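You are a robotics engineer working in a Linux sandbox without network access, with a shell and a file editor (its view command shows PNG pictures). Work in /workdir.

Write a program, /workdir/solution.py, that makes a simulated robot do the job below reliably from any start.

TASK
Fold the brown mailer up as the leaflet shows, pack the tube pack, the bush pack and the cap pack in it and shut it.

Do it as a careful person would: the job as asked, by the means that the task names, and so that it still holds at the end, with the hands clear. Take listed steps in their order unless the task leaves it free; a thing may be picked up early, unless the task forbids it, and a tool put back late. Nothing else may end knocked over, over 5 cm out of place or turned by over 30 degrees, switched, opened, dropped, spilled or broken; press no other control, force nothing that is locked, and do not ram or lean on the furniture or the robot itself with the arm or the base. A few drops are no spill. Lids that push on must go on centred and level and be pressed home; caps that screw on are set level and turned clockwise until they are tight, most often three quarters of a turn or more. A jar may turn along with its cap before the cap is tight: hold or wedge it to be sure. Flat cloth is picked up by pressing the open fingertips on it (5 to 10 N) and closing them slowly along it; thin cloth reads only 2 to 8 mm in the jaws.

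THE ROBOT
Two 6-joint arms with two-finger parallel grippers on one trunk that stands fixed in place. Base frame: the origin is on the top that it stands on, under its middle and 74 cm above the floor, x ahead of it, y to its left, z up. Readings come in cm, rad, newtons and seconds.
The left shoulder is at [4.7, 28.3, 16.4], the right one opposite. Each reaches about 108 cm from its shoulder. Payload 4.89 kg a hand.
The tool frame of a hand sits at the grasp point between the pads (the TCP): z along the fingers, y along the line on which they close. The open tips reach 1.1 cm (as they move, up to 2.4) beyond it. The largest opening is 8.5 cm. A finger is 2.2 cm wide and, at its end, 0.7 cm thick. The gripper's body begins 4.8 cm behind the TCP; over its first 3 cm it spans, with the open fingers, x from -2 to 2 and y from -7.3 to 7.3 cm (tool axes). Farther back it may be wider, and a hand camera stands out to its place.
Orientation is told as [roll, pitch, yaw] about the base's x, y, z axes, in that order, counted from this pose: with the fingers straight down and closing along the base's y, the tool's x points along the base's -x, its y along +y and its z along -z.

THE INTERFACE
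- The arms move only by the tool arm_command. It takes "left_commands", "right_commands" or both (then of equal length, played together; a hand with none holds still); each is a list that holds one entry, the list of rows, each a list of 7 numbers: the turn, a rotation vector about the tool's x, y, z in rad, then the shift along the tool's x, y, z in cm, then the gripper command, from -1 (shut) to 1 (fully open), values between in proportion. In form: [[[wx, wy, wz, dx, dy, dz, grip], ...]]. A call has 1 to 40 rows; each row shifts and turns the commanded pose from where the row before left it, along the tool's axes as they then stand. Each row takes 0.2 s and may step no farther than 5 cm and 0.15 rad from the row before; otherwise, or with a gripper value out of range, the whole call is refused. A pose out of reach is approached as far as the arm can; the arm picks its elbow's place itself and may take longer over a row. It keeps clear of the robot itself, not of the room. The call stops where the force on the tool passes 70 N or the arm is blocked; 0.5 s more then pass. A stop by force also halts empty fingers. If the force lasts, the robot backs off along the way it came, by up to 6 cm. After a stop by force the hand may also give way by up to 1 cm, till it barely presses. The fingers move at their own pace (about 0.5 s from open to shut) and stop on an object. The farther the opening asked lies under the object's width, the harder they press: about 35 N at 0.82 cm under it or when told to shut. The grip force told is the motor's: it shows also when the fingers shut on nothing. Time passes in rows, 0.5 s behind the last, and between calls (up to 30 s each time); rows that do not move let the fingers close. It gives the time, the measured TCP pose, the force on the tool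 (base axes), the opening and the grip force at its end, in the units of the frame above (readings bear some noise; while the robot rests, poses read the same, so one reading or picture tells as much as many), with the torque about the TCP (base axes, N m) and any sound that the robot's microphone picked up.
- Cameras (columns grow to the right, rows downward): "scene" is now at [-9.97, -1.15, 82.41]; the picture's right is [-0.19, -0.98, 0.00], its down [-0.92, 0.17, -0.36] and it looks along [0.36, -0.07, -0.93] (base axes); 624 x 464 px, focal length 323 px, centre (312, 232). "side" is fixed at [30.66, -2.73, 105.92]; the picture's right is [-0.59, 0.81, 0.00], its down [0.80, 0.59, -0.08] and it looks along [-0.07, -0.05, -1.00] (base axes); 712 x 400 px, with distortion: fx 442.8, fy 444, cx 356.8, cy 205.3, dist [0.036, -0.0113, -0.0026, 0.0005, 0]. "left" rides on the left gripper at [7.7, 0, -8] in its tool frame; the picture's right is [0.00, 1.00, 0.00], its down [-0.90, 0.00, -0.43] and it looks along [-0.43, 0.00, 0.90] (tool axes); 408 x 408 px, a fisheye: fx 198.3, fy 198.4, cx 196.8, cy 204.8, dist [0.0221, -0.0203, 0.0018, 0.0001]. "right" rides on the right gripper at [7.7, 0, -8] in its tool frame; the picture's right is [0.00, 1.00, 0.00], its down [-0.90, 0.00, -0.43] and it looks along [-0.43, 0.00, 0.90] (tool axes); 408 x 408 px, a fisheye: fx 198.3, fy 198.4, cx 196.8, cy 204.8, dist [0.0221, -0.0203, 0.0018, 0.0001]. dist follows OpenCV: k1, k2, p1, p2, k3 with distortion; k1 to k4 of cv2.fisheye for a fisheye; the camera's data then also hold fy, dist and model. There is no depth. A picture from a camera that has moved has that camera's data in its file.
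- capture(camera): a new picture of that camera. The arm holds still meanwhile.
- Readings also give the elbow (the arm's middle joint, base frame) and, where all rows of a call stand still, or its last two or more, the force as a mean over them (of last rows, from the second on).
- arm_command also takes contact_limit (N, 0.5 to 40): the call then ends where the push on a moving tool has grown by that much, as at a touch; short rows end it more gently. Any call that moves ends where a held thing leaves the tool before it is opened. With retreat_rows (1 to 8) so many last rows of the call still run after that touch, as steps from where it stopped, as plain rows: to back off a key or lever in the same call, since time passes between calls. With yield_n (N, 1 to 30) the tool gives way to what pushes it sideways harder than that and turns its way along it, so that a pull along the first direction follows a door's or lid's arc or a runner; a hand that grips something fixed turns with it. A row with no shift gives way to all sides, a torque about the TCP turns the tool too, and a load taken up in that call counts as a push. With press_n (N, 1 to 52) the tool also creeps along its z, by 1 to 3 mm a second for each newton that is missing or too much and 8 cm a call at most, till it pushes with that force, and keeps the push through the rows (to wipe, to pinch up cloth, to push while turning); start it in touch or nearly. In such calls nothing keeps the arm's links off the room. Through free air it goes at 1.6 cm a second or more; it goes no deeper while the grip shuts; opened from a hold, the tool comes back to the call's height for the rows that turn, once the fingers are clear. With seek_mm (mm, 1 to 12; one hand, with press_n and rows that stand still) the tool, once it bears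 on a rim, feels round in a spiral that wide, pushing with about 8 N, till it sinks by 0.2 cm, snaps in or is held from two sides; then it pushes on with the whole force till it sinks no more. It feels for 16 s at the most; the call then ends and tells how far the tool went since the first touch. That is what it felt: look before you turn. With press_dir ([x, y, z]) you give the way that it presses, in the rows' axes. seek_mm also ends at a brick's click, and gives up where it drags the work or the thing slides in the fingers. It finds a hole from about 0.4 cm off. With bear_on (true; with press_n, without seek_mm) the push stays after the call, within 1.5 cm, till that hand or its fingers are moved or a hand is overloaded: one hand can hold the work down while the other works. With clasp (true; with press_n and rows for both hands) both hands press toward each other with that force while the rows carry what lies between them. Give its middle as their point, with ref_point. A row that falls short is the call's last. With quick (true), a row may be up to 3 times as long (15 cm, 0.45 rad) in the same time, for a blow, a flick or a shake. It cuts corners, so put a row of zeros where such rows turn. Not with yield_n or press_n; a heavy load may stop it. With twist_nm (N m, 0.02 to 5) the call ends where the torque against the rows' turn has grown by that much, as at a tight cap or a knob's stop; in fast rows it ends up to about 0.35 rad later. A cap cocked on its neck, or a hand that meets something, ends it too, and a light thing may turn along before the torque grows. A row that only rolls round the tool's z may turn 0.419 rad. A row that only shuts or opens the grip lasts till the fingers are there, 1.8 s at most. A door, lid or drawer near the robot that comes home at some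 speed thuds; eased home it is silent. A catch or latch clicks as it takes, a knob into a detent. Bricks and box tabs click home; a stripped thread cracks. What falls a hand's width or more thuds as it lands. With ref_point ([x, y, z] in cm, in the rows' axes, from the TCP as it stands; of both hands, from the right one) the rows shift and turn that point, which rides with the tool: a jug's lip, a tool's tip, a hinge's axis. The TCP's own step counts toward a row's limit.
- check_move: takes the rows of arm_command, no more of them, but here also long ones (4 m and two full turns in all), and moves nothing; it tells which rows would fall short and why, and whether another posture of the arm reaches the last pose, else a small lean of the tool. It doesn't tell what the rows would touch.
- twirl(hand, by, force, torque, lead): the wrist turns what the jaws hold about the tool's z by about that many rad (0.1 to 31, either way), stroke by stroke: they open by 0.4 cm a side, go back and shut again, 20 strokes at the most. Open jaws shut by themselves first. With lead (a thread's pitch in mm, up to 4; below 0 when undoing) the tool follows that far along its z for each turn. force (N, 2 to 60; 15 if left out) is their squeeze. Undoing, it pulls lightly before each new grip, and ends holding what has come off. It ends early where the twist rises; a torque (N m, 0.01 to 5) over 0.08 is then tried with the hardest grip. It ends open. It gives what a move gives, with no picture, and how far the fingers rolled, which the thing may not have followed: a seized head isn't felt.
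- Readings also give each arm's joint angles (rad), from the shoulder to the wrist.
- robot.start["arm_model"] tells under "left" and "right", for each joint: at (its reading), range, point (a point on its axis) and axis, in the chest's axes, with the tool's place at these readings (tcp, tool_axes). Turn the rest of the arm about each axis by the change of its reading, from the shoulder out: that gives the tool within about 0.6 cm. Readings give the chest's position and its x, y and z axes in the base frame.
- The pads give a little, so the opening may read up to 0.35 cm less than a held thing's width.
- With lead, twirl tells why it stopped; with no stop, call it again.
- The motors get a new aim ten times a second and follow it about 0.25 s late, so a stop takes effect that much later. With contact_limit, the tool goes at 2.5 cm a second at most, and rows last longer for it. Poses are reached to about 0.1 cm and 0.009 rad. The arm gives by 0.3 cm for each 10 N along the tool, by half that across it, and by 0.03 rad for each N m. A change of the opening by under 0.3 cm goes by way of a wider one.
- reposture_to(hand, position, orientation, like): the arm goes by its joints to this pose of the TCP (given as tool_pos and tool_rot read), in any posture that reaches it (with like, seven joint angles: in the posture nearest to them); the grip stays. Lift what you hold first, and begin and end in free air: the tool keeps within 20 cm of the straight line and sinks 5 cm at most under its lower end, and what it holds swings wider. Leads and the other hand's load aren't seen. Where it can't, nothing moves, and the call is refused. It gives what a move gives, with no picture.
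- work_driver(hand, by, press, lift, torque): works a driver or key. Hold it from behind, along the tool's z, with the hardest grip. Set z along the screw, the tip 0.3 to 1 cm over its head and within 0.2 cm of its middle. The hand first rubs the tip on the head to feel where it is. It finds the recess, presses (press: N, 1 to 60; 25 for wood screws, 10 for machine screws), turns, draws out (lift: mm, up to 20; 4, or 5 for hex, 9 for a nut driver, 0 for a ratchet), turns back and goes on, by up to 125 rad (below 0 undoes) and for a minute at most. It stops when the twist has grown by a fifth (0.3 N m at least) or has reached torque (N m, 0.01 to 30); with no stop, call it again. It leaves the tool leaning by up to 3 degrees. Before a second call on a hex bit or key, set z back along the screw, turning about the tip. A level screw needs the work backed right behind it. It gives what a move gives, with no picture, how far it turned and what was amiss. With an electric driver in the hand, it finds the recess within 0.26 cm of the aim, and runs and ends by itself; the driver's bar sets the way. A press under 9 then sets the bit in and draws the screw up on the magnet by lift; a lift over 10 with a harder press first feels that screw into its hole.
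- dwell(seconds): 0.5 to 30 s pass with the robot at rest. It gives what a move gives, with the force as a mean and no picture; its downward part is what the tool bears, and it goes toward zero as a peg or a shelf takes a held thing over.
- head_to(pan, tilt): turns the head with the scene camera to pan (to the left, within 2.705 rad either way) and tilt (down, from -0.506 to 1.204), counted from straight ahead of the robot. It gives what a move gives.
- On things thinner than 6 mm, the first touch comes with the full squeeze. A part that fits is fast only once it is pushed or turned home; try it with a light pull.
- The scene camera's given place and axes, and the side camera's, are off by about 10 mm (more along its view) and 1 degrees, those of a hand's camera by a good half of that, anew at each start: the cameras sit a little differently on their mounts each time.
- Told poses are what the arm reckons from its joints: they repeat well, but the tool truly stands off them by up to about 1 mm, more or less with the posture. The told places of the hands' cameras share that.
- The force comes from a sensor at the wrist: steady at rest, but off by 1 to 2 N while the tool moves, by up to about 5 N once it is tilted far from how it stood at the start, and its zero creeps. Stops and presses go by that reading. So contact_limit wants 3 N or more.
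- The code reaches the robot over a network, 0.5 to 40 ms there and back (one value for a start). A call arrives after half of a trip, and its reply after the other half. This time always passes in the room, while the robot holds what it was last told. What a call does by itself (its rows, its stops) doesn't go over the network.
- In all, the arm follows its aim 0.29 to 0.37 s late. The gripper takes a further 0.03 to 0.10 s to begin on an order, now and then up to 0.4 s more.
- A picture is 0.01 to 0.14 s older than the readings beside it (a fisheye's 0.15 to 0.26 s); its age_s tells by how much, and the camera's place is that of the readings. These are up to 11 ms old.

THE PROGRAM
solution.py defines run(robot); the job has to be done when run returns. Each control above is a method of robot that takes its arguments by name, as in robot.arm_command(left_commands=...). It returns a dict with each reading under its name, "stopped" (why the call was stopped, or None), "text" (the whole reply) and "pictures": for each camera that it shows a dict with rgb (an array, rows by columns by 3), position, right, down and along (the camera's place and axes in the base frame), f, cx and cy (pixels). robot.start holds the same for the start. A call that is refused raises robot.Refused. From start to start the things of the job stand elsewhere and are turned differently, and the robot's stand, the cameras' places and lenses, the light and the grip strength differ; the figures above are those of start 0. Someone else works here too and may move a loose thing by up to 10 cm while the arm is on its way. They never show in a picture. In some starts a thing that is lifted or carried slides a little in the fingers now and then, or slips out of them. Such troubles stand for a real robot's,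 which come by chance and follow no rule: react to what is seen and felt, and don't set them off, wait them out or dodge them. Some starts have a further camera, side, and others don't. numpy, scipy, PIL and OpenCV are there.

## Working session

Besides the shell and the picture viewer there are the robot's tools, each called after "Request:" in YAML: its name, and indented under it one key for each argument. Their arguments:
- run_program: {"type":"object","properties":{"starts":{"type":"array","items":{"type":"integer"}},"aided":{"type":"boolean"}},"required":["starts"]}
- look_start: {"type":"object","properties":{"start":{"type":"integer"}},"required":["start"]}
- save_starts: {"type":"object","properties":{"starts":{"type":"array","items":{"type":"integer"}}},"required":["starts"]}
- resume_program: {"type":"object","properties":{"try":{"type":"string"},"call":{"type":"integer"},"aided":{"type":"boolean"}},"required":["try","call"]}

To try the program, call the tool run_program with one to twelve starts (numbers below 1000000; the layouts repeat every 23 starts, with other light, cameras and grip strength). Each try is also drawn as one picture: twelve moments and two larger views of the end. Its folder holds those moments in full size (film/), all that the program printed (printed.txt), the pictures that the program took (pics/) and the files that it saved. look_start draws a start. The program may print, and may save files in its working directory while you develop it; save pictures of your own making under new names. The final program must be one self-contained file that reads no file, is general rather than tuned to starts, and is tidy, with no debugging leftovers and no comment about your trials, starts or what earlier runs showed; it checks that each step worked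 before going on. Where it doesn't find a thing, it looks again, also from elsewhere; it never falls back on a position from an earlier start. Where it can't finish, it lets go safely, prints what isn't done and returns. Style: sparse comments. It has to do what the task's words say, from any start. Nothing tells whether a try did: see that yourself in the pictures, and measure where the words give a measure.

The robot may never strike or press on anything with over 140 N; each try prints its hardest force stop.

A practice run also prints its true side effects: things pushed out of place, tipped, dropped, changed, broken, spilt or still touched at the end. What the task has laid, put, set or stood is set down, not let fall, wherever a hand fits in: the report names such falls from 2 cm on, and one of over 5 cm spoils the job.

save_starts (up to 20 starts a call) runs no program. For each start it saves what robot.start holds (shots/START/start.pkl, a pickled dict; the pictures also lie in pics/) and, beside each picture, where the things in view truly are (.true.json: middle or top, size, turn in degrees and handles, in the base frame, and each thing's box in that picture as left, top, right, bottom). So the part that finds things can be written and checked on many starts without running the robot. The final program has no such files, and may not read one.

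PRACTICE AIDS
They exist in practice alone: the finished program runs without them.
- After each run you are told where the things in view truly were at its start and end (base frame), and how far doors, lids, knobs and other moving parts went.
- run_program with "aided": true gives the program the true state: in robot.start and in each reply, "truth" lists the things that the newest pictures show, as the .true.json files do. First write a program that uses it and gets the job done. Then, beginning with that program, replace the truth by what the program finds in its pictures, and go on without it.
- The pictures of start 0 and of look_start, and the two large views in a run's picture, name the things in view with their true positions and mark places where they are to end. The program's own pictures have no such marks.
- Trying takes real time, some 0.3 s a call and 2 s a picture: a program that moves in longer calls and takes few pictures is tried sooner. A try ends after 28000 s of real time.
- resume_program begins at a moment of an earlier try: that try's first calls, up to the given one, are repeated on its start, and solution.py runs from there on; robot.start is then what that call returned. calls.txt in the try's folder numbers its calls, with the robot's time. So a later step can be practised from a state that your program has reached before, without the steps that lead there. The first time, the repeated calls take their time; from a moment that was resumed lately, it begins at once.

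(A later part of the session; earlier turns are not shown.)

Request:
run_program:
  starts: [1035,1036,1037,1038,1039,1040,1041,1042,1043,1044,1068]
  aided: false

```text
start 1035: the program ran to its end; ended at 667 s after 362 calls; force stops 0; side effects: none; picture: runs/091_start1035/film.png
truly, at the start (base frame, cm): brown mailer middle [27.7, -2.8, 0.2], turned 96.0 degrees; tube pack middle [18.3, -35.0, 0.9], turned 138.0 degrees; brown mailer inside top [27.3, -2.9, 0.3], turned 96.0 degrees; bush pack middle [11.9, 20.2, 0.9], turned 90.0 degrees; cap pack middle [3.0, 26.4, 0.9], turned 66.0 degrees; brown mailer left front ear middle [37.9, -14.5, 0.2], turned to -0.0 degrees (shut 90.0, open 0.0); brown mailer left inner wall middle [29.8, -23.4, 0.2], turned to 0.0 degrees (shut 90.0, open 0.0); brown mailer left wall top middle [29.4, -19.9, 0.2], turned to 0.0 degrees (shut 90.0, open 0.0); brown mailer left outer wall middle [29.1, -16.4, 0.2], turned to -0.0 degrees (shut 90.0, open 0.0); brown mailer front wall middle [36.8, -1.9, 0.2], turned to 0.0 degrees (shut 90.0, open 0.0); brown mailer left back ear middle [20.0, -16.3, 0.2], turned to 0.0 degrees (shut 90.0, open 0.0); brown mailer back wall middle [18.6, -3.7, 0.2], turned to -0.0 degrees (shut 90.0, open 0.0)
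truly, at the end (base frame, cm): brown mailer middle [17.8, -0.1, 0.2], turned 91.0 degrees; tube pack middle [13.8, -0.2, 1.2], turned 91.0 degrees; brown mailer inside top [17.4, -0.1, 0.3], turned 91.0 degrees; bush pack middle [18.9, 4.1, 1.2], turned -87.0 degrees; cap pack middle [19.3, -4.1, 1.2], turned -88.0 degrees; brown mailer left wall top middle [18.0, -10.1, 6.7], turned to 87.6 degrees (shut 90.0, open 0.0); brown mailer right wall top middle [17.6, 9.9, 6.7], turned to 84.7 degrees (shut 90.0, open 0.0); brown mailer left front ear middle [21.6, -10.0, 3.5], turned to 89.5 degrees (shut 90.0, open 0.0); brown mailer right front ear middle [21.2, 10.0, 3.5], turned to 89.5 degrees (shut 90.0, open 0.0); brown mailer left outer wall middle [18.0, -10.4, 3.4], turned to 89.6 degrees (shut 90.0, open 0.0); brown mailer left lid wing middle [17.9, -9.3, 4.3], turned to 89.0 degrees (shut 90.0, open 0.0); brown mailer right outer wall middle [17.6, 10.3, 3.4], turned to 89.6 degrees (shut 90.0, open 0.0); brown mailer left inner wall middle [18.0, -9.7, 3.5], turned to 91.7 degrees (shut 90.0, open 0.0); brown mailer right lid wing middle [17.5, 9.2, 4.3], turned to 89.0 degrees (shut 90.0, open 0.0); brown mailer right inner wall middle [17.6, 9.6, 3.5], turned to 94.6 degrees (shut 90.0, open 0.0); brown mailer left back ear middle [14.7, -10.1, 3.3], turned to 89.5 degrees (shut 90.0, open 0.0)
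truly, parts that move: brown mailer left front ear turns from 90 (shut) to 0 (open) degrees: -0 at the start, -23.1 to 152 on the way, 89.5 at the end; brown mailer left inner wall turns from 90 (shut) to 0 (open) degrees: 0 at the start, 0 to 142.6 on the way, 91.7 at the end; brown mailer left wall top turns from 90 (shut) to 0 (open) degrees: 0 at the start, -0.3 to 90.8 on the way, 87.6 at the end; brown mailer left outer wall turns from 90 (shut) to 0 (open) degrees: -0 at the start, -0 to 90.5 on the way, 89.6 at the end; brown mailer front wall turns from 90 (shut) to 0 (open) degrees: 0 at the start, -19.6 to 146.4 on the way, 84.1 at the end; brown mailer left back ear turns from 90 (shut) to 0 (open) degrees: 0 at the start, 0 to 130 on the way, 89.5 at the end; brown mailer back wall turns from 90 (shut) to 0 (open) degrees: -0 at the start, -0.1 to 137.8 on the way, 90.1 at the end; brown mailer right inner wall turns from 90 (shut) to 0 (open) degrees: 0 at the start, 0 to 143.3 on the way, 94.6 at the end

start 1036: the program ran to its end; ended at 625 s after 360 calls; force stops 0; side effects: none; picture: runs/091_start1036/film.png
truly, at the start (base frame, cm): brown mailer middle [30.1, 3.5, 0.2], turned 100.0 degrees; tube pack middle [22.3, -37.5, 0.9], turned 138.0 degrees; brown mailer inside top [29.7, 3.4, 0.3], turned 100.0 degrees; bush pack middle [24.1, 33.8, 0.9], turned 41.0 degrees; cap pack middle [6.8, 28.3, 0.9], turned 148.0 degrees; brown mailer left front ear middle [41.1, -7.4, 0.2], turned to -0.0 degrees (shut 90.0, open 0.0); brown mailer front wall middle [39.1, 5.0, 0.2], turned to -0.0 degrees (shut 90.0, open 0.0); brown mailer left outer wall middle [32.4, -9.9, 0.2], turned to -0.0 degrees (shut 90.0, open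 0.0); brown mailer left wall top middle [33.0, -13.4, 0.2], turned to 0.0 degrees (shut 90.0, open 0.0); brown mailer left inner wall middle [33.6, -16.9, 0.2], turned to 0.0 degrees (shut 90.0, open 0.0); brown mailer right front ear middle [36.8, 17.5, 0.2], turned to -0.0 degrees (shut 90.0, open 0.0); brown mailer left back ear middle [23.3, -10.5, 0.2], turned to 0.0 degrees (shut 90.0, open 0.0); brown mailer right inner wall middle [26.6, 23.9, 0.2], turned to 0.0 degrees (shut 90.0, open 0.0); brown mailer right wall top middle [27.2, 20.4, 0.2], turned to 0.0 degrees (shut 90.0, open 0.0); brown mailer back wall middle [21.0, 2.0, 0.2], turned to -0.0 degrees (shut 90.0, open 0.0); brown mailer right outer wall middle [27.8, 16.9, 0.2], turned to -0.0 degrees (shut 90.0, open 0.0)
truly, at the end (base frame, cm): brown mailer middle [17.9, -0.2, 0.2], turned 91.0 degrees; tube pack middle [13.9, -0.6, 1.2], turned 91.0 degrees; brown mailer inside top [17.5, -0.2, 0.3], turned 91.0 degrees; bush pack middle [18.9, 4.0, 1.2], turned 93.0 degrees; cap pack middle [19.2, -4.6, 1.2], turned -90.0 degrees; brown mailer left wall top middle [18.1, -10.2, 6.7], turned to 87.6 degrees (shut 90.0, open 0.0); brown mailer right wall top middle [17.7, 9.8, 6.7], turned to 84.5 degrees (shut 90.0, open 0.0); brown mailer left front ear middle [21.7, -10.2, 3.5], turned to 89.5 degrees (shut 90.0, open 0.0); brown mailer right front ear middle [21.3, 9.9, 3.5], turned to 89.5 degrees (shut 90.0, open 0.0); brown mailer left outer wall middle [18.1, -10.6, 3.4], turned to 89.6 degrees (shut 90.0, open 0.0); brown mailer left lid wing middle [18.1, -9.5, 4.3], turned to 89.0 degrees (shut 90.0, open 0.0); brown mailer left inner wall middle [18.1, -9.9, 3.5], turned to 91.8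 degrees (shut 90.0, open 0.0); brown mailer right outer wall middle [17.7, 10.1, 3.4], turned to 89.6 degrees (shut 90.0, open 0.0); brown mailer right lid wing middle [17.8, 9.0, 4.3], turned to 89.0 degrees (shut 90.0, open 0.0); brown mailer right inner wall middle [17.7, 9.4, 3.5], turned to 94.8 degrees (shut 90.0, open 0.0); brown mailer left back ear middle [14.9, -10.3, 3.2], turned to 89.5 degrees (shut 90.0, open 0.0)
truly, parts that move: brown mailer left front ear turns from 90 (shut) to 0 (open) degrees: -0 at the start, -22.7 to 149.3 on the way, 89.5 at the end; brown mailer front wall turns from 90 (shut) to 0 (open) degrees: -0 at the start, -18.3 to 146.3 on the way, 84.1 at the end; brown mailer left outer wall turns from 90 (shut) to 0 (open) degrees: -0 at the start, -0 to 90.4 on the way, 89.6 at the end; brown mailer left wall top turns from 90 (shut) to 0 (open) degrees: 0 at the start, -0.4 to 90.7 on the way, 87.6 at the end; brown mailer left inner wall turns from 90 (shut) to 0 (open) degrees: 0 at the start, 0 to 144.1 on the way, 91.8 at the end; brown mailer right front ear turns from 90 (shut) to 0 (open) degrees: -0 at the start, -22.7 to 148.8 on the way, 89.5 at the end; brown mailer left back ear turns from 90 (shut) to 0 (open) degrees: 0 at the start, 0 to 129.7 on the way, 89.5 at the end; brown mailer right inner wall turns from 90 (shut) to 0 (open) degrees: 0 at the start, 0 to 142.1 on the way, 94.8 at the end

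start 1037: the program ran to its end; ended at 717 s after 414 calls; force stops 0; side effects: none; picture: runs/091_start1037/film.png
truly, at the start (base frame, cm): brown mailer middle [18.8, 1.1, 0.2], turned 69.0 degrees; tube pack middle [25.7, -44.9, 0.9], turned -99.0 degrees; brown mailer inside top [18.4, 1.2, 0.3], turned 69.0 degrees; bush pack middle [22.3, 28.7, 0.9], turned -87.0 degrees; cap pack middle [5.8, 28.8, 0.9], turned -68.0 degrees; brown mailer front wall middle [27.3, -2.2, 0.2], turned to 0.0 degrees (shut 90.0, open 0.0); brown mailer left front ear middle [22.7, -14.0, 0.2], turned to -0.0 degrees (shut 90.0, open 0.0); brown mailer right front ear middle [31.7, 9.6, 0.2], turned to -0.0 degrees (shut 90.0, open 0.0)
truly, at the end (base frame, cm): brown mailer middle [17.8, -0.1, 0.2], turned 90.0 degrees; tube pack middle [13.8, -0.5, 1.2], turned 90.0 degrees; brown mailer inside top [17.4, -0.1, 0.3], turned 90.0 degrees; bush pack middle [18.5, 4.3, 1.2], turned 92.0 degrees; cap pack middle [19.0, -4.4, 1.2], turned -90.0 degrees; brown mailer left wall top middle [17.8, -10.1, 6.7], turned to 90.7 degrees (shut 90.0, open 0.0); brown mailer right wall top middle [17.8, 9.9, 6.7], turned to 88.1 degrees (shut 90.0, open 0.0); brown mailer left front ear middle [21.4, -10.1, 3.5], turned to 89.5 degrees (shut 90.0, open 0.0); brown mailer right front ear middle [21.4, 9.9, 3.5], turned to 89.5 degrees (shut 90.0, open 0.0); brown mailer left lid wing middle [17.8, -9.4, 4.3], turned to 88.9 degrees (shut 90.0, open 0.0); brown mailer left outer wall middle [17.8, -10.5, 3.4], turned to 89.6 degrees (shut 90.0, open 0.0); brown mailer right lid wing middle [17.9, 9.1, 4.3], turned to 88.9 degrees (shut 90.0, open 0.0);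 brown mailer right outer wall middle [17.8, 10.2, 3.4], turned to 89.6 degrees (shut 90.0, open 0.0); brown mailer right inner wall middle [17.8, 9.5, 3.5], turned to 91.4 degrees (shut 90.0, open 0.0); brown mailer left inner wall middle [17.8, -9.8, 3.4], turned to 88.7 degrees (shut 90.0, open 0.0); brown mailer right back ear middle [14.6, 9.9, 3.2], turned to 89.5 degrees (shut 90.0, open 0.0)
truly, parts that move: brown mailer front wall turns from 90 (shut) to 0 (open) degrees: 0 at the start, -17.5 to 147.1 on the way, 84.5 at the end; brown mailer left front ear turns from 90 (shut) to 0 (open) degrees: -0 at the start, -24.9 to 151.7 on the way, 89.5 at the end; brown mailer right front ear turns from 90 (shut) to 0 (open) degrees: -0 at the start, -24.9 to 149.8 on the way, 89.5 at the end; brown mailer right wall top turns from 90 (shut) to 0 (open) degrees: 0 at the start, -0.1 to 93.6 on the way, 88.1 at the end; brown mailer right inner wall turns from 90 (shut) to 0 (open) degrees: 0 at the start, 0 to 143.3 on the way, 91.4 at the end; brown mailer right outer wall turns from 90 (shut) to 0 (open) degrees: -0 at the start, -0.1 to 90.5 on the way, 89.6 at the end; brown mailer right back ear turns from 90 (shut) to 0 (open) degrees: 0 at the start, 0 to 131.1 on the way, 89.5 at the end; brown mailer left outer wall turns from 90 (shut) to 0 (open) degrees: -0 at the start, -2.1 to 90.5 on the way, 89.6 at the end

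start 1038: the program ran to its end; ended at 730 s after 422 calls; force stops 0; side effects: none; picture: runs/091_start1038/film.png
truly, at the start (base frame, cm): brown mailer middle [23.0, -5.2, 0.2], turned 72.0 degrees; tube pack middle [27.6, -39.1, 0.9], turned 12.0 degrees; brown mailer inside top [22.7, -5.0, 0.3], turned 72.0 degrees; bush pack middle [6.7, 19.9, 0.9], turned 172.0 degrees; cap pack middle [23.2, 27.9, 0.9], turned 78.0 degrees; brown mailer right front ear middle [35.6, 4.0, 0.2], turned to -0.0 degrees (shut 90.0, open 0.0); brown mailer right inner wall middle [29.5, 14.5, 0.2], turned to 0.0 degrees (shut 90.0, open 0.0)
truly, at the end (base frame, cm): brown mailer middle [17.9, -0.1, 0.2], turned 91.0 degrees; tube pack middle [13.9, -0.3, 1.2], turned -89.0 degrees; brown mailer inside top [17.5, -0.1, 0.3], turned 91.0 degrees; bush pack middle [18.5, 4.2, 1.2], turned 93.0 degrees; cap pack middle [19.2, -4.5, 1.2], turned 90.0 degrees; brown mailer left wall top middle [18.1, -10.2, 6.7], turned to 88.2 degrees (shut 90.0, open 0.0); brown mailer right wall top middle [17.7, 9.9, 6.7], turned to 85.2 degrees (shut 90.0, open 0.0); brown mailer left front ear middle [21.7, -10.1, 3.5], turned to 89.5 degrees (shut 90.0, open 0.0); brown mailer right front ear middle [21.3, 9.9, 3.5], turned to 89.5 degrees (shut 90.0, open 0.0); brown mailer left outer wall middle [18.1, -10.5, 3.4], turned to 89.6 degrees (shut 90.0, open 0.0); brown mailer left lid wing middle [18.1, -9.4, 4.2], turned to 88.8 degrees (shut 90.0, open 0.0); brown mailer right outer wall middle [17.7, 10.2, 3.4], turned to 89.6 degrees (shut 90.0, open 0.0); brown mailer right lid wing middle [17.7, 9.1, 4.2], turned to 89.0 degrees (shut 90.0, open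 0.0); brown mailer left inner wall middle [18.1, -9.8, 3.5], turned to 91.4 degrees (shut 90.0, open 0.0); brown mailer right inner wall middle [17.7, 9.5, 3.5], turned to 94.2 degrees (shut 90.0, open 0.0); brown mailer left back ear middle [14.9, -10.2, 3.2], turned to 89.5 degrees (shut 90.0, open 0.0)
truly, parts that move: brown mailer right front ear turns from 90 (shut) to 0 (open) degrees: -0 at the start, -25.7 to 150.6 on the way, 89.5 at the end; brown mailer right inner wall turns from 90 (shut) to 0 (open) degrees: 0 at the start, 0 to 142.7 on the way, 94.2 at the end; brown mailer left front ear turns from 90 (shut) to 0 (open) degrees: -0 at the start, -25.7 to 150.8 on the way, 89.5 at the end; brown mailer right wall top turns from 90 (shut) to 0 (open) degrees: 0 at the start, -0.3 to 90.9 on the way, 85.2 at the end; brown mailer front wall turns from 90 (shut) to 0 (open) degrees: 0 at the start, -17.4 to 147.4 on the way, 84.2 at the end; brown mailer right outer wall turns from 90 (shut) to 0 (open) degrees: -0 at the start, -2.1 to 90.5 on the way, 89.6 at the end; brown mailer left outer wall turns from 90 (shut) to 0 (open) degrees: -0 at the start, -0 to 90.5 on the way, 89.6 at the end; brown mailer left wall top turns from 90 (shut) to 0 (open) degrees: 0 at the start, -0.3 to 90.6 on the way, 88.2 at the end

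start 1039: the program ran to its end; ended at 636 s after 361 calls; force stops 0; side effects: none; picture: runs/091_start1039/film.png
truly, at the start (base frame, cm): brown mailer middle [18.3, -5.5, 0.2], turned 81.0 degrees; tube pack middle [23.2, -55.7, 0.9], turned -28.0 degrees; brown mailer inside top [17.9, -5.4, 0.3], turned 81.0 degrees; bush pack middle [23.4, 31.7, 0.9], turned 175.0 degrees; cap pack middle [28.5, 23.3, 0.9], turned 167.0 degrees; brown mailer right front ear middle [29.3, 5.5, 0.2], turned to -0.0 degrees (shut 90.0, open 0.0); brown mailer right inner wall middle [21.7, 15.0, 0.2], turned to 0.0 degrees (shut 90.0, open 0.0); brown mailer right wall top middle [21.1, 11.5, 0.2], turned to 0.0 degrees (shut 90.0, open 0.0)
truly, at the end (base frame, cm): brown mailer middle [17.6, -0.3, 0.2], turned 91.0 degrees; tube pack middle [13.6, -0.5, 1.2], turned -89.0 degrees; brown mailer inside top [17.2, -0.3, 0.3], turned 91.0 degrees; bush pack middle [18.2, 3.9, 1.2], turned 93.0 degrees; cap pack middle [18.9, -4.7, 1.2], turned 90.0 degrees; brown mailer left wall top middle [17.8, -10.3, 6.7], turned to 90.3 degrees (shut 90.0, open 0.0); brown mailer left front ear middle [21.4, -10.2, 3.5], turned to 89.5 degrees (shut 90.0, open 0.0); brown mailer right wall top middle [17.4, 9.8, 6.7], turned to 88.5 degrees (shut 90.0, open 0.0); brown mailer right front ear middle [21.0, 9.8, 3.5], turned to 89.5 degrees (shut 90.0, open 0.0); brown mailer left outer wall middle [17.8, -10.6, 3.4], turned to 89.6 degrees (shut 90.0, open 0.0); brown mailer left lid wing middle [17.8, -9.5, 4.1], turned to 89.0 degrees (shut 90.0, open 0.0); brown mailer left inner wall middle [17.8, -9.9, 3.5], turned to 89.2 degrees (shut 90.0, open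 0.0); brown mailer right outer wall middle [17.4, 10.1, 3.4], turned to 89.6 degrees (shut 90.0, open 0.0); brown mailer right lid wing middle [17.4, 9.0, 4.1], turned to 88.8 degrees (shut 90.0, open 0.0); brown mailer right inner wall middle [17.4, 9.4, 3.5], turned to 91.1 degrees (shut 90.0, open 0.0); brown mailer left back ear middle [14.6, -10.3, 3.2], turned to 89.5 degrees (shut 90.0, open 0.0)
truly, parts that move: brown mailer right front ear turns from 90 (shut) to 0 (open) degrees: -0 at the start, -25.2 to 151.3 on the way, 89.5 at the end; brown mailer right inner wall turns from 90 (shut) to 0 (open) degrees: 0 at the start, 0 to 143.3 on the way, 91.1 at the end; brown mailer right wall top turns from 90 (shut) to 0 (open) degrees: 0 at the start, -0.2 to 94.1 on the way, 88.5 at the end; brown mailer left front ear turns from 90 (shut) to 0 (open) degrees: -0 at the start, -25.2 to 147.5 on the way, 89.5 at the end; brown mailer front wall turns from 90 (shut) to 0 (open) degrees: 0 at the start, -17.7 to 147.2 on the way, 84.3 at the end; brown mailer right outer wall turns from 90 (shut) to 0 (open) degrees: -0 at the start, -2.1 to 90.6 on the way, 89.6 at the end; brown mailer left outer wall turns from 90 (shut) to 0 (open) degrees: -0 at the start, -0 to 90.4 on the way, 89.6 at the end; brown mailer left wall top turns from 90 (shut) to 0 (open) degrees: 0 at the start, -0.3 to 93.3 on the way, 90.3 at the end

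start 1040: the program ran to its end; ended at 425 s after 221 calls; force stops 0; side effects: none; picture: runs/091_start1040/film.png
truly, at the start (base frame, cm): brown mailer middle [20.0, 15.0, 0.2], turned 97.0 degrees; tube pack middle [22.0, -27.3, 0.9], turned 20.0 degrees; brown mailer inside top [19.6, 14.9, 0.3], turned 97.0 degrees; bush pack middle [24.9, 40.5, 0.9], turned 151.0 degrees; cap pack middle [33.9, 32.2, 0.9], turned -157.0 degrees; brown mailer left front ear middle [30.4, 3.5, 0.2], turned to -0.0 degrees (shut 90.0, open 0.0); brown mailer front wall middle [29.1, 16.0, 0.2], turned to 0.0 degrees (shut 90.0, open 0.0); brown mailer left wall top middle [22.0, -2.1, 0.2], turned to 0.0 degrees (shut 90.0, open 0.0); brown mailer left outer wall middle [21.6, 1.5, 0.2], turned to -0.0 degrees (shut 90.0, open 0.0); brown mailer left inner wall middle [22.4, -5.6, 0.2], turned to 0.0 degrees (shut 90.0, open 0.0); brown mailer right front ear middle [27.5, 28.6, 0.2], turned to -0.0 degrees (shut 90.0, open 0.0); brown mailer right inner wall middle [17.6, 35.5, 0.2], turned to 0.0 degrees (shut 90.0, open 0.0); brown mailer right wall top middle [18.0, 32.0, 0.2], turned to 0.0 degrees (shut 90.0, open 0.0); brown mailer right outer wall middle [18.4, 28.5, 0.2], turned to -0.0 degrees (shut 90.0, open 0.0); brown mailer left back ear middle [12.5, 1.4, 0.2], turned to 0.0 degrees (shut 90.0, open 0.0)
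truly, at the end (base frame, cm): brown mailer middle [29.4, -0.1, 0.2], turned 90.0 degrees; tube pack middle [31.8, -37.6, 0.9], turned 90.0 degrees; brown mailer inside top [29.0, -0.1, 0.3], turned 90.0 degrees; bush pack middle [31.9, 46.6, 0.9], turned 90.0 degrees; cap pack middle [24.8, -34.5, 0.9], turned -90.0 degrees; brown mailer right front ear middle [36.8, 12.5, 2.9], turned to -7.9 degrees (shut 90.0, open 0.0); brown mailer right inner wall middle [29.4, 20.6, 0.2], turned to 0.1 degrees (shut 90.0, open 0.0); brown mailer left inner wall middle [29.5, -20.8, 0.2], turned to -0.0 degrees (shut 90.0, open 0.0); brown mailer right lid wing middle [18.1, 11.5, 11.2], turned to 1.2 degrees (shut 90.0, open 0.0); brown mailer left lid wing middle [18.1, -11.7, 11.2], turned to 0.2 degrees (shut 90.0, open 0.0); brown mailer left front ear middle [34.0, -9.8, 4.0], turned to 96.2 degrees (shut 90.0, open 0.0); brown mailer right wall top middle [29.4, 17.1, 0.2], turned to -0.1 degrees (shut 90.0, open 0.0); brown mailer left wall top middle [29.5, -17.3, 0.2], turned to 0.0 degrees (shut 90.0, open 0.0); brown mailer right outer wall middle [29.4, 13.5, 0.2], turned to 0.0 degrees (shut 90.0, open 0.0); brown mailer left back ear middle [24.4, -10.8, 4.1], turned to 74.4 degrees (shut 90.0, open 0.0); brown mailer left outer wall middle [29.5, -13.7, 0.2], turned to 0.0 degrees (shut 90.0, open 0.0)
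truly, parts that move: brown mailer left front ear turns from 90 (shut) to 0 (open) degrees: -0 at the start, -22.5 to 160.7 on the way, 96.2 at the end; brown mailer front wall turns from 90 (shut) to 0 (open) degrees: 0 at the start, -16.9 to 146.2 on the way, 69 at the end; brown mailer left wall top turns from 90 (shut) to 0 (open) degrees: 0 at the start, 0 to 0 on the way, 0 at the end; brown mailer left outer wall turns from 90 (shut) to 0 (open) degrees: -0 at the start, -2.1 to 0.2 on the way, 0 at the end; brown mailer left inner wall turns from 90 (shut) to 0 (open) degrees: 0 at the start, 0 to 0 on the way, -0 at the end; brown mailer right front ear turns from 90 (shut) to 0 (open) degrees: -0 at the start, -22.5 to -0 on the way, -7.9 at the end; brown mailer right inner wall turns from 90 (shut) to 0 (open) degrees: 0 at the start, 0 to 0.2 on the way, 0.1 at the end; brown mailer right wall top turns from 90 (shut) to 0 (open) degrees: 0 at the start, -0.1 to 0 on the way, -0.1 at the end
Not done: turn in a front ear (it did not hold), nor the steps after it.

start 1041: the program ran to its end; ended at 686 s after 416 calls; force stops 0; side effects: none; picture: runs/091_start1041/film.png
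truly, at the start (base frame, cm): brown mailer middle [21.3, 1.4, 0.2], turned 117.0 degrees; tube pack middle [15.3, -29.5, 0.9], turned 170.0 degrees; brown mailer inside top [20.9, 1.2, 0.3], turned 117.0 degrees; bush pack middle [27.5, 36.5, 0.9], turned 176.0 degrees; cap pack middle [17.1, 36.2, 0.9], turned 58.0 degrees; brown mailer left front ear middle [35.1, -5.7, 0.2], turned to -0.0 degrees (shut 90.0, open 0.0); brown mailer left inner wall middle [30.8, -17.0, 0.2], turned to 0.0 degrees (shut 90.0, open 0.0); brown mailer left wall top middle [29.2, -13.9, 0.2], turned to 0.0 degrees (shut 90.0, open 0.0); brown mailer front wall middle [29.4, 5.6, 0.2], turned to 0.0 degrees (shut 90.0, open 0.0); brown mailer left outer wall middle [27.5, -10.7, 0.2], turned to -0.0 degrees (shut 90.0, open 0.0)
truly, at the end (base frame, cm): brown mailer middle [17.4, -0.1, 0.2], turned 91.0 degrees; tube pack middle [13.4, -0.4, 1.2], turned 91.0 degrees; brown mailer inside top [17.0, -0.1, 0.3], turned 91.0 degrees; bush pack middle [18.1, 4.5, 1.2], turned -87.0 degrees; cap pack middle [18.7, -4.6, 1.2], turned 90.0 degrees; brown mailer left wall top middle [17.5, -10.2, 6.7], turned to 88.2 degrees (shut 90.0, open 0.0); brown mailer right wall top middle [17.3, 9.9, 6.7], turned to 84.7 degrees (shut 90.0, open 0.0); brown mailer left front ear middle [21.1, -10.1, 3.5], turned to 89.5 degrees (shut 90.0, open 0.0); brown mailer right front ear middle [20.9, 9.9, 3.5], turned to 89.5 degrees (shut 90.0, open 0.0); brown mailer left outer wall middle [17.5, -10.5, 3.4], turned to 89.6 degrees (shut 90.0, open 0.0); brown mailer left lid wing middle [17.5, -9.4, 4.1], turned to 89.0 degrees (shut 90.0, open 0.0); brown mailer right outer wall middle [17.3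, 10.2, 3.4], turned to 89.6 degrees (shut 90.0, open 0.0); brown mailer left inner wall middle [17.5, -9.8, 3.5], turned to 91.2 degrees (shut 90.0, open 0.0); brown mailer right lid wing middle [17.2, 9.1, 4.1], turned to 88.9 degrees (shut 90.0, open 0.0); brown mailer right inner wall middle [17.3, 9.5, 3.5], turned to 94.8 degrees (shut 90.0, open 0.0); brown mailer left back ear middle [14.3, -10.2, 3.2], turned to 89.5 degrees (shut 90.0, open 0.0)
truly, parts that move: brown mailer left front ear turns from 90 (shut) to 0 (open) degrees: -0 at the start, -24.3 to 148.4 on the way, 89.5 at the end; brown mailer left inner wall turns from 90 (shut) to 0 (open) degrees: 0 at the start, 0 to 143.7 on the way, 91.2 at the end; brown mailer left wall top turns from 90 (shut) to 0 (open) degrees: 0 at the start, -0.3 to 91 on the way, 88.2 at the end; brown mailer front wall turns from 90 (shut) to 0 (open) degrees: 0 at the start, -16 to 146.9 on the way, 84.1 at the end; brown mailer left outer wall turns from 90 (shut) to 0 (open) degrees: -0 at the start, -0.1 to 90.5 on the way, 89.6 at the end; brown mailer right front ear turns from 90 (shut) to 0 (open) degrees: -0 at the start, -24.3 to 149.1 on the way, 89.5 at the end; brown mailer left back ear turns from 90 (shut) to 0 (open) degrees: 0 at the start, 0 to 133.6 on the way, 89.5 at the end; brown mailer right outer wall turns from 90 (shut) to 0 (open) degrees: -0 at the start, -1.3 to 90.5 on the way, 89.6 at the end

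start 1042: the program ran to its end; ended at 640 s after 359 calls; force stops 0; side effects: none; picture: runs/091_start1042/film.png
truly, at the start (base frame, cm): brown mailer middle [18.9, -4.8, 0.2], turned 104.0 degrees; tube pack middle [20.3, -44.9, 0.9], turned -119.0 degrees; brown mailer inside top [18.5, -4.9, 0.3], turned 104.0 degrees; bush pack middle [18.7, 25.1, 0.9], turned 15.0 degrees; cap pack middle [5.9, 22.8, 0.9], turned -15.0 degrees; brown mailer right front ear middle [24.7, 9.6, 0.2], turned to -0.0 degrees (shut 90.0, open 0.0); brown mailer front wall middle [27.8, -2.7, 0.2], turned to 0.0 degrees (shut 90.0, open 0.0)
truly, at the end (base frame, cm): brown mailer middle [17.9, -0.1, 0.2], turned 90.0 degrees; tube pack middle [13.9, 0.0, 1.2], turned 90.0 degrees; brown mailer inside top [17.5, -0.1, 0.3], turned 90.0 degrees; bush pack middle [19.3, 4.3, 1.2], turned 93.0 degrees; cap pack middle [18.8, -4.3, 1.2], turned -91.0 degrees; brown mailer left wall top middle [18.0, -10.1, 6.7], turned to 89.3 degrees (shut 90.0, open 0.0); brown mailer right wall top middle [17.9, 9.9, 6.7], turned to 85.2 degrees (shut 90.0, open 0.0); brown mailer left front ear middle [21.6, -10.1, 3.5], turned to 89.5 degrees (shut 90.0, open 0.0); brown mailer right front ear middle [21.5, 9.9, 3.5], turned to 89.5 degrees (shut 90.0, open 0.0); brown mailer left outer wall middle [18.0, -10.5, 3.4], turned to 89.6 degrees (shut 90.0, open 0.0); brown mailer right outer wall middle [17.9, 10.2, 3.4], turned to 89.6 degrees (shut 90.0, open 0.0); brown mailer left lid wing middle [18.0, -9.4, 4.1], turned to 88.9 degrees (shut 90.0, open 0.0); brown mailer right lid wing middle [17.9, 9.1, 4.1], turned to 89.0 degrees (shut 90.0, open 0.0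); brown mailer left inner wall middle [18.0, -9.8, 3.5], turned to 90.1 degrees (shut 90.0, open 0.0); brown mailer right inner wall middle [17.9, 9.5, 3.5], turned to 94.2 degrees (shut 90.0, open 0.0); brown mailer left back ear middle [14.8, -10.1, 3.2], turned to 89.5 degrees (shut 90.0, open 0.0)
truly, parts that move: brown mailer right front ear turns from 90 (shut) to 0 (open) degrees: -0 at the start, -23.4 to 150.2 on the way, 89.5 at the end; brown mailer front wall turns from 90 (shut) to 0 (open) degrees: 0 at the start, -18.1 to 146.6 on the way, 84.2 at the end; brown mailer left front ear turns from 90 (shut) to 0 (open) degrees: -0 at the start, -23.4 to 151.7 on the way, 89.5 at the end; brown mailer left outer wall turns from 90 (shut) to 0 (open) degrees: -0 at the start, -0 to 91 on the way, 89.6 at the end; brown mailer left wall top turns from 90 (shut) to 0 (open) degrees: 0 at the start, -0.3 to 92.4 on the way, 89.3 at the end; brown mailer left inner wall turns from 90 (shut) to 0 (open) degrees: 0 at the start, 0 to 145.2 on the way, 90.1 at the end; brown mailer right wall top turns from 90 (shut) to 0 (open) degrees: 0 at the start, -0.4 to 93 on the way, 85.2 at the end; brown mailer right inner wall turns from 90 (shut) to 0 (open) degrees: 0 at the start, 0 to 142.9 on the way, 94.2 at the end

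start 1043: the program ran to its end; ended at 720 s after 422 calls; force stops 0; side effects: none; picture: runs/091_start1043/film.png
truly, at the start (base frame, cm): brown mailer middle [19.0, 3.9, 0.2], turned 115.0 degrees; tube pack middle [22.8, -44.2, 0.9], turned 91.0 degrees; brown mailer inside top [18.6, 3.7, 0.3], turned 115.0 degrees; bush pack middle [26.5, 30.3, 0.9], turned -159.0 degrees; cap pack middle [14.6, 31.8, 0.9], turned 155.0 degrees; brown mailer left front ear middle [32.6, -3.6, 0.2], turned to -0.0 degrees (shut 90.0, open 0.0); brown mailer left inner wall middle [27.9, -14.8, 0.2], turned to 0.0 degrees (shut 90.0, open 0.0); brown mailer left wall top middle [26.4, -11.6, 0.2], turned to 0.0 degrees (shut 90.0, open 0.0); brown mailer left outer wall middle [24.8, -8.4, 0.2], turned to -0.0 degrees (shut 90.0, open 0.0)
truly, at the end (base frame, cm): brown mailer middle [17.6, -0.1, 0.2], turned 90.0 degrees; tube pack middle [13.6, -0.1, 1.2], turned 90.0 degrees; brown mailer inside top [17.2, -0.1, 0.3], turned 90.0 degrees; bush pack middle [18.5, 4.4, 1.2], turned -89.0 degrees; cap pack middle [18.9, -4.7, 1.2], turned 90.0 degrees; brown mailer left wall top middle [17.7, -10.1, 6.7], turned to 87.9 degrees (shut 90.0, open 0.0); brown mailer right wall top middle [17.5, 10.0, 6.7], turned to 82.8 degrees (shut 90.0, open 0.0); brown mailer left front ear middle [21.3, -10.1, 3.5], turned to 89.5 degrees (shut 90.0, open 0.0); brown mailer right front ear middle [21.1, 10.0, 3.5], turned to 89.5 degrees (shut 90.0, open 0.0); brown mailer left outer wall middle [17.7, -10.4, 3.4], turned to 89.6 degrees (shut 90.0, open 0.0); brown mailer right outer wall middle [17.5, 10.3, 3.4], turned to 89.6 degrees (shut 90.0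, open 0.0); brown mailer left lid wing middle [17.5, -9.3, 4.3], turned to 89.0 degrees (shut 90.0, open 0.0); brown mailer right lid wing middle [17.4, 9.2, 4.3], turned to 89.0 degrees (shut 90.0, open 0.0); brown mailer left inner wall middle [17.7, -9.7, 3.5], turned to 91.5 degrees (shut 90.0, open 0.0); brown mailer right inner wall middle [17.6, 9.6, 3.5], turned to 96.5 degrees (shut 90.0, open 0.0); brown mailer left back ear middle [14.4, -10.1, 3.3], turned to 89.5 degrees (shut 90.0, open 0.0)
truly, parts that move: brown mailer left front ear turns from 90 (shut) to 0 (open) degrees: -0 at the start, -24.9 to 151.3 on the way, 89.5 at the end; brown mailer left inner wall turns from 90 (shut) to 0 (open) degrees: 0 at the start, 0 to 142.6 on the way, 91.5 at the end; brown mailer left wall top turns from 90 (shut) to 0 (open) degrees: 0 at the start, -0.3 to 90.2 on the way, 87.9 at the end; brown mailer left outer wall turns from 90 (shut) to 0 (open) degrees: -0 at the start, -1.6 to 90.4 on the way, 89.6 at the end; brown mailer right front ear turns from 90 (shut) to 0 (open) degrees: -0 at the start, -24.9 to 149.7 on the way, 89.5 at the end; brown mailer front wall turns from 90 (shut) to 0 (open) degrees: 0 at the start, -15.9 to 147.1 on the way, 84.1 at the end; brown mailer left back ear turns from 90 (shut) to 0 (open) degrees: 0 at the start, -0.3 to 129.6 on the way, 89.5 at the end; brown mailer right outer wall turns from 90 (shut) to 0 (open) degrees: -0 at the start, -0.1 to 90.4 on the way, 89.6 at the end

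start 1044: the program ran to its end; ended at 820 s after 488 calls; force stops 0; side effects: none; picture: runs/091_start1044/film.png
truly, at the start (base frame, cm): brown mailer middle [20.9, 6.8, 0.2], turned -125.0 degrees; tube pack middle [25.8, 37.5, 0.9], turned -92.0 degrees; brown mailer inside top [21.2, 6.5, 0.3], turned -125.0 degrees; bush pack middle [9.9, -20.8, 0.9], turned -33.0 degrees; cap pack middle [17.2, -33.4, 0.9], turned 121.0 degrees; leaflet middle [55.8, 9.5, 13.3], turned -75.0 degrees; brown mailer left inner wall middle [32.9, 23.7, 0.2], turned to 0.0 degrees (shut 90.0, open 0.0); brown mailer left back ear middle [35.6, 11.9, 0.2], turned to 0.0 degrees (shut 90.0, open 0.0); brown mailer left lid wing middle [42.5, 5.7, 0.2], turned to 0.0 degrees (shut 90.0, open 0.0); brown mailer left wall top middle [30.8, 20.8, 0.2], turned to 0.0 degrees (shut 90.0, open 0.0); supply carton middle [63.5, -41.0, 5.0], turned -94.0 degrees; brown mailer tuck flap middle [42.8, -8.7, 0.2], turned to -0.0 degrees (shut 90.0, open 0.0); brown mailer left outer wall middle [28.8, 17.9, 0.2], turned to -0.0 degrees (shut 90.0, open 0.0); brown mailer right lid wing middle [29.0, -13.2, 0.2], turned to 0.0 degrees (shut 90.0, open 0.0); brown mailer lid middle [35.7, -3.7, 0.2], turned to -0.0 degrees (shut 90.0, open 0.0); brown mailer left front ear middle [20.8, 22.3, 0.2], turned to -0.0 degrees (shut 90.0, open 0.0)
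truly, at the end (base frame, cm): brown mailer middle [18.0, -0.1, 0.2], turned 90.0 degrees; tube pack middle [14.7, -0.1, 1.2], turned -89.0 degrees; brown mailer inside top [17.6, -0.1, 0.3], turned 90.0 degrees; bush pack middle [19.3, 4.2, 1.2], turned -89.0 degrees; cap pack middle [19.6, -4.4, 1.2], turned 90.0 degrees; leaflet middle [55.8, 9.5, 13.3], turned -75.0 degrees; brown mailer left wall top middle [18.0, -10.1, 6.7], turned to 88.5 degrees (shut 90.0, open 0.0); brown mailer right wall top middle [18.0, 9.9, 6.7], turned to 84.7 degrees (shut 90.0, open 0.0); brown mailer left front ear middle [21.6, -10.1, 3.5], turned to 89.5 degrees (shut 90.0, open 0.0); brown mailer right front ear middle [21.6, 9.9, 3.5], turned to 89.5 degrees (shut 90.0, open 0.0); supply carton middle [63.5, -41.0, 5.0], turned -94.0 degrees; brown mailer left lid wing middle [18.1, -9.3, 4.3], turned to 89.0 degrees (shut 90.0, open 0.0); brown mailer right lid wing middle [18.1, 9.1, 4.3], turned to 89.0 degrees (shut 90.0, open 0.0); brown mailer left outer wall middle [18.0, -10.5, 3.4], turned to 89.6 degrees (shut 90.0, open 0.0); brown mailer right outer wall middle [18.0, 10.3, 3.4], turned to 89.6 degrees (shut 90.0, open 0.0); brown mailer right inner wall middle [18.0, 9.5, 3.5], turned to 94.6 degrees (shut 90.0, open 0.0)
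truly, parts that move: brown mailer left inner wall turns from 90 (shut) to 0 (open) degrees: 0 at the start, 0 to 144.2 on the way, 90.9 at the end; brown mailer left back ear turns from 90 (shut) to 0 (open) degrees: 0 at the start, 0 to 126.8 on the way, 89.5 at the end; brown mailer left lid wing turns from 90 (shut) to 0 (open) degrees: 0 at the start, 0 to 98.1 on the way, 89 at the end; brown mailer left wall top turns from 90 (shut) to 0 (open) degrees: 0 at the start, -4.9 to 90.3 on the way, 88.5 at the end; brown mailer tuck flap turns from 90 (shut) to 0 (open) degrees: -0 at the start, -0 to 108.3 on the way, 90.7 at the end; brown mailer left outer wall turns from 90 (shut) to 0 (open) degrees: -0 at the start, -2.3 to 90.6 on the way, 89.6 at the end; brown mailer right lid wing turns from 90 (shut) to 0 (open) degrees: 0 at the start, 0 to 96.5 on the way, 89 at the end; brown mailer lid turns from 90 (shut) to 0 (open) degrees: -0 at the start, -0.1 to 88.3 on the way, 88.3 at the end

start 1068: the program ran to its end; ended at 716 s after 390 calls; force stops 0; side effects: none; picture: runs/091_start1068/film.png
truly, at the start (base frame, cm): brown mailer middle [15.6, -1.0, 0.2], turned 70.0 degrees; tube pack middle [0.4, -27.2, 0.9], turned 123.0 degrees; brown mailer inside top [15.2, -0.9, 0.3], turned 70.0 degrees; bush pack middle [20.8, 31.3, 0.9], turned -6.0 degrees; cap pack middle [0.2, 29.1, 0.9], turned 9.0 degrees; brown mailer right front ear middle [28.4, 7.7, 0.2], turned to -0.0 degrees (shut 90.0, open 0.0); brown mailer front wall middle [24.2, -4.2, 0.2], turned to 0.0 degrees (shut 90.0, open 0.0); brown mailer right outer wall middle [20.3, 11.7, 0.2], turned to -0.0 degrees (shut 90.0, open 0.0); brown mailer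 right wall top middle [21.6, 15.1, 0.2], turned to 0.0 degrees (shut 90.0, open 0.0)
truly, at the end (base frame, cm): brown mailer middle [17.5, -0.2, 0.2], turned 89.0 degrees; tube pack middle [13.5, -0.3, 1.2], turned -91.0 degrees; brown mailer inside top [17.1, -0.2, 0.3], turned 89.0 degrees; bush pack middle [18.3, 4.1, 1.2], turned 91.0 degrees; cap pack middle [18.6, -4.7, 1.2], turned -91.0 degrees; brown mailer left wall top middle [17.3, -10.2, 6.7], turned to 88.0 degrees (shut 90.0, open 0.0); brown mailer right wall top middle [17.7, 9.8, 6.7], turned to 86.4 degrees (shut 90.0, open 0.0); brown mailer left front ear middle [20.9, -10.3, 3.5], turned to 89.5 degrees (shut 90.0, open 0.0); brown mailer right front ear middle [21.3, 9.8, 3.5], turned to 89.5 degrees (shut 90.0, open 0.0); brown mailer left outer wall middle [17.3, -10.5, 3.4], turned to 89.6 degrees (shut 90.0, open 0.0); brown mailer left lid wing middle [17.3, -9.4, 4.2], turned to 89.0 degrees (shut 90.0, open 0.0); brown mailer right outer wall middle [17.7, 10.2, 3.4], turned to 89.6 degrees (shut 90.0, open 0.0); brown mailer right lid wing middle [17.6, 9.1, 4.2], turned to 88.8 degrees (shut 90.0, open 0.0); brown mailer left inner wall middle [17.3, -9.8, 3.5], turned to 91.4 degrees (shut 90.0, open 0.0); brown mailer right inner wall middle [17.7, 9.5, 3.5], turned to 93.1 degrees (shut 90.0, open 0.0); brown mailer left back ear middle [14.1, -10.1, 3.2], turned to 89.5 degrees (shut 90.0, open 0.0)
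truly, parts that move: brown mailer right front ear turns from 90 (shut) to 0 (open) degrees: -0 at the start, -24.8 to 150.9 on the way, 89.5 at the end; brown mailer front wall turns from 90 (shut) to 0 (open) degrees: 0 at the start, -18 to 147.1 on the way, 84.1 at the end; brown mailer right outer wall turns from 90 (shut) to 0 (open) degrees: -0 at the start, -2.3 to 90.5 on the way, 89.6 at the end; brown mailer right wall top turns from 90 (shut) to 0 (open) degrees: 0 at the start, -0.3 to 94.3 on the way, 86.4 at the end; brown mailer right inner wall turns from 90 (shut) to 0 (open) degrees: 0 at the start, 0 to 144.3 on the way, 93.1 at the end; brown mailer left front ear turns from 90 (shut) to 0 (open) degrees: -0 at the start, -24.8 to 151.1 on the way, 89.5 at the end; brown mailer right back ear turns from 90 (shut) to 0 (open) degrees: 0 at the start, -0.4 to 129.9 on the way, 89.5 at the end; brown mailer left outer wall turns from 90 (shut) to 0 (open) degrees: -0 at the start, -0 to 90.5 on the way, 89.6 at the end
```

View /workdir/runs/091_start1040/film.png

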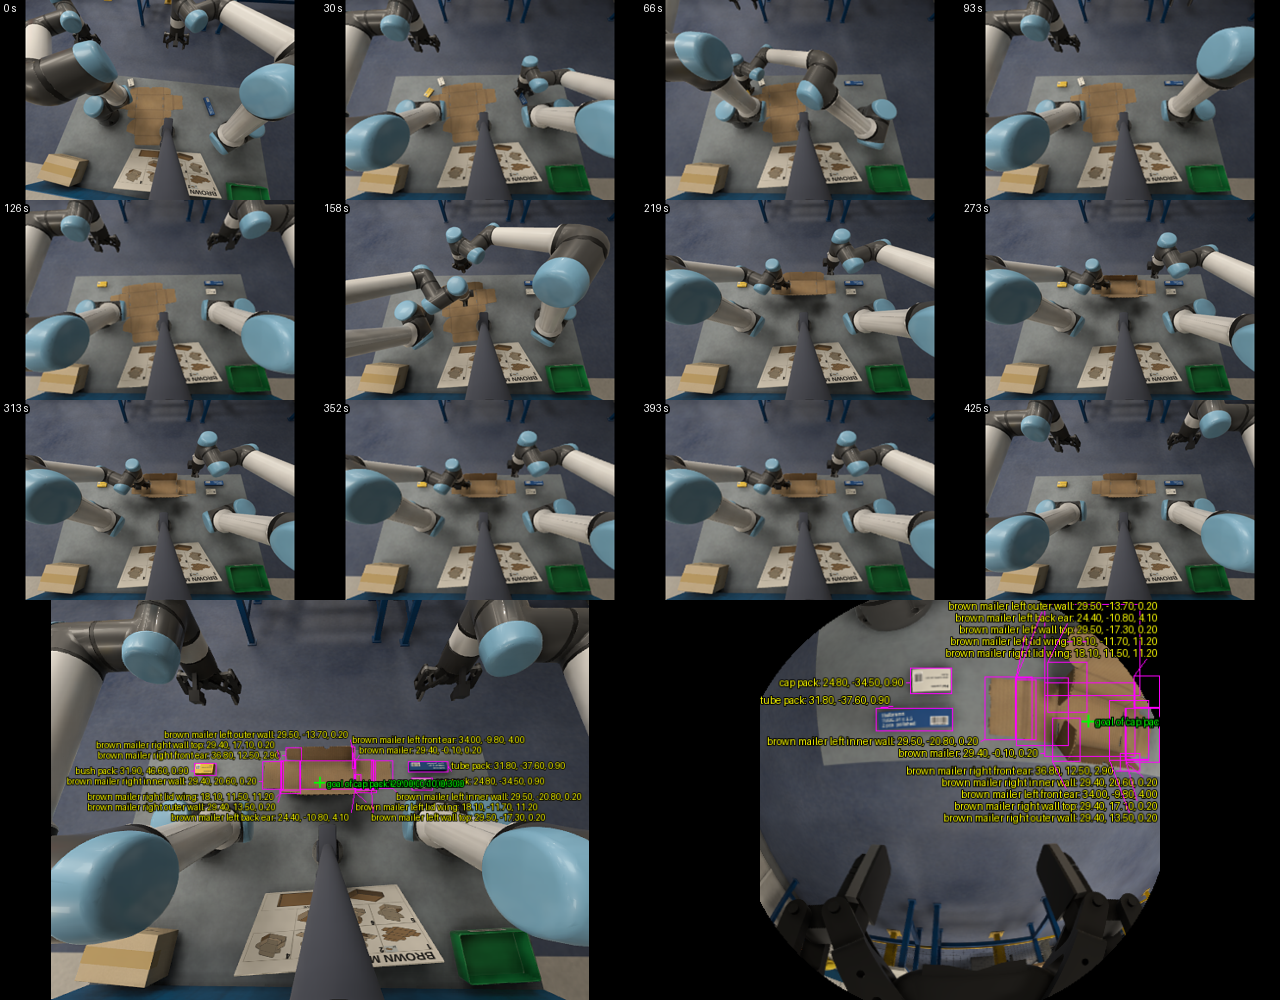

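```bash
cd /workdir; cp solution.py solution_091.py; sed -n '130,260p' runs/091_start1040/calls.txt | cut -c1-110; ls runs/091_start1040/pics | grep scene.png | tr '\n' ' '; sed -n 340,378p src/job.py
```

```text
130 212.8 s dwell
131 212.8 s capture
132 212.9 s capture
133 213.0 s capture
134 217.8 s arm_command
135 218.8 s dwell
136 218.8 s capture
137 218.9 s capture
138 219.0 s capture
139 222.9 s arm_command
140 226.3 s arm_command
141 231.9 s dwell
142 235.5 s arm_command
143 236.5 s dwell
144 236.5 s capture
145 236.7 s capture
146 236.8 s capture
147 241.1 s arm_command
148 244.3 s arm_command
149 247.9 s dwell
150 250.5 s arm_command
151 251.5 s dwell
152 251.5 s capture
153 251.7 s capture
154 251.8 s capture
155 256.7 s arm_command
156 261.5 s arm_command
157 266.0 s dwell
158 271.5 s arm_command
159 272.5 s dwell
160 272.6 s capture
161 272.7 s capture
162 272.8 s capture
163 276.9 s arm_command
164 281.5 s arm_command
165 286.0 s dwell
166 291.6 s arm_command
167 292.6 s dwell
168 292.6 s capture
169 292.7 s capture
170 292.8 s capture
171 297.4 s arm_command
172 302.0 s arm_command
173 306.5 s dwell
174 312.0 s arm_command
175 313.1 s dwell
176 313.1 s capture
177 313.2 s capture
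178 313.3 s capture
179 317.4 s arm_command
180 321.8 s arm_command
181 326.3 s dwell
182 331.8 s arm_command
183 332.8 s dwell
184 332.8 s capture
185 332.9 s capture
186 333.0 s capture
187 337.6 s arm_command
188 342.1 s arm_command
189 346.6 s dwell
190 352.0 s arm_command
191 353.0 s dwell
192 353.0 s capture
193 353.2 s capture
194 353.2 s capture
195 357.6 s arm_command
196 362.2 s arm_command
197 366.7 s dwell
198 372.2 s arm_command
199 373.2 s dwell
200 373.2 s capture
201 373.4 s capture
202 373.5 s capture
203 378.0 s arm_command
204 382.4 s arm_command
205 386.9 s dwell
206 392.4 s arm_command
207 393.4 s dwell
208 393.4 s capture
209 393.6 s capture
210 393.6 s capture
211 398.2 s arm_command
212 402.6 s arm_command
213 407.2 s dwell
214 412.6 s arm_command
215 413.6 s dwell
216 413.6 s capture
217 413.8 s capture
218 413.9 s capture
219 417.1 s arm_command
220 418.9 s arm_command
221 425.0 s arm_command
000_scene.png 005_scene.png 010_scene.png 018_scene.png 035_scene.png 041_scene.png 049_scene.png 066_scene.png 073_scene.png 081_scene.png 098_scene.png 105_scene.png 111_scene.png 124_scene.png 129_scene.png 149_scene.png 154_scene.png 159_scene.png 168_scene.png 177_scene.png 186_scene.png 195_scene.png 204_scene.png 213_scene.png 222_scene.png 231_scene.png 240_scene.png 248_scene.png         if bot.force(h)[2] < 20:
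            bot.go(h, [shifted(bot.cmd[h], UP * (bot.force(h)[2] - 33) / 30)] * 2, step=0.3)

    def set_front(self):
        """Fold the front wall well past upright, so that it springs back to upright."""
        bot, w = self.bot, 'right'
        self.pin_flap(1)

        def push(a):
            c, s = cs(a)
            if a < 90:
                return self.at(-3, -6.6 - 6.4 * c - 0.15 * s, max(0.5, 6.5 * s - 1.8), 180)
            return self.at(-3, -6.4 - 5 * c - 0.15 * s, 0.15 + 5 * s - 0.15 * c, 180)

        bot.go(w, bot.over(w, push(15), 11))
        bot.go(w, [push(a) for a in (*range(40, 151, 10), 154, 154)])
        bot.wait(5)
        bot.go(w, [push(a) for a in (*range(144, 59, -12), 60)] + [shifted(push(60), 6 * UP), self.at(-17, -4, 12, 180)])
        self.state.update({'front': 85, ('front ear', 1): -10, ('front ear', -1): -10})

    # ---- ears and side walls

    def back_ear(self, m):
        bot, w = self.bot, hand(m)
        self.pin_flap(-m)

        def push(a):
            (c, s), gap = cs(a), np.interp(a, [0, 90, 130], [8.5, 4.5, 2.5])
            v = 6.05 - 4.2 * s + np.interp(a, [60, 110], [0, 0.4]) - gap / 2
            return self.at(11.3 + 4.2 * c + 0.15 * s, v, np.interp(a, [30, 90], [1.4, 2.3]), 0,
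                           np.interp(a, [80, 130], [0, -50]), 12, gap=gap, m=m)

        behind = lambda u, v, z: self.at(u, v - 4.25, z, 0, 0, 12, gap=8.5, m=m)
        bot.go(w, bot.over(w, behind(17.5, 7, 9), 12) + [behind(16.5, 9.3, 4), behind(15.3, 9.3, 1.5)], step=4)
        bot.go(w, [push(a) for a in (*range(0, 91, 15), 100, 115, 130, 130)], step=1.5)
        bot.wait(3)
        away = [self.at(16, v, z, 0, gap=4, m=m) for v, z in ((-0.5, 3), (-1.5, 10))]
        bot.go(w, [push(a) for a in range(115, 59, -18)] + away, step=2)
        self.state.update({'back': 61, ('back ear', m): 73})
```

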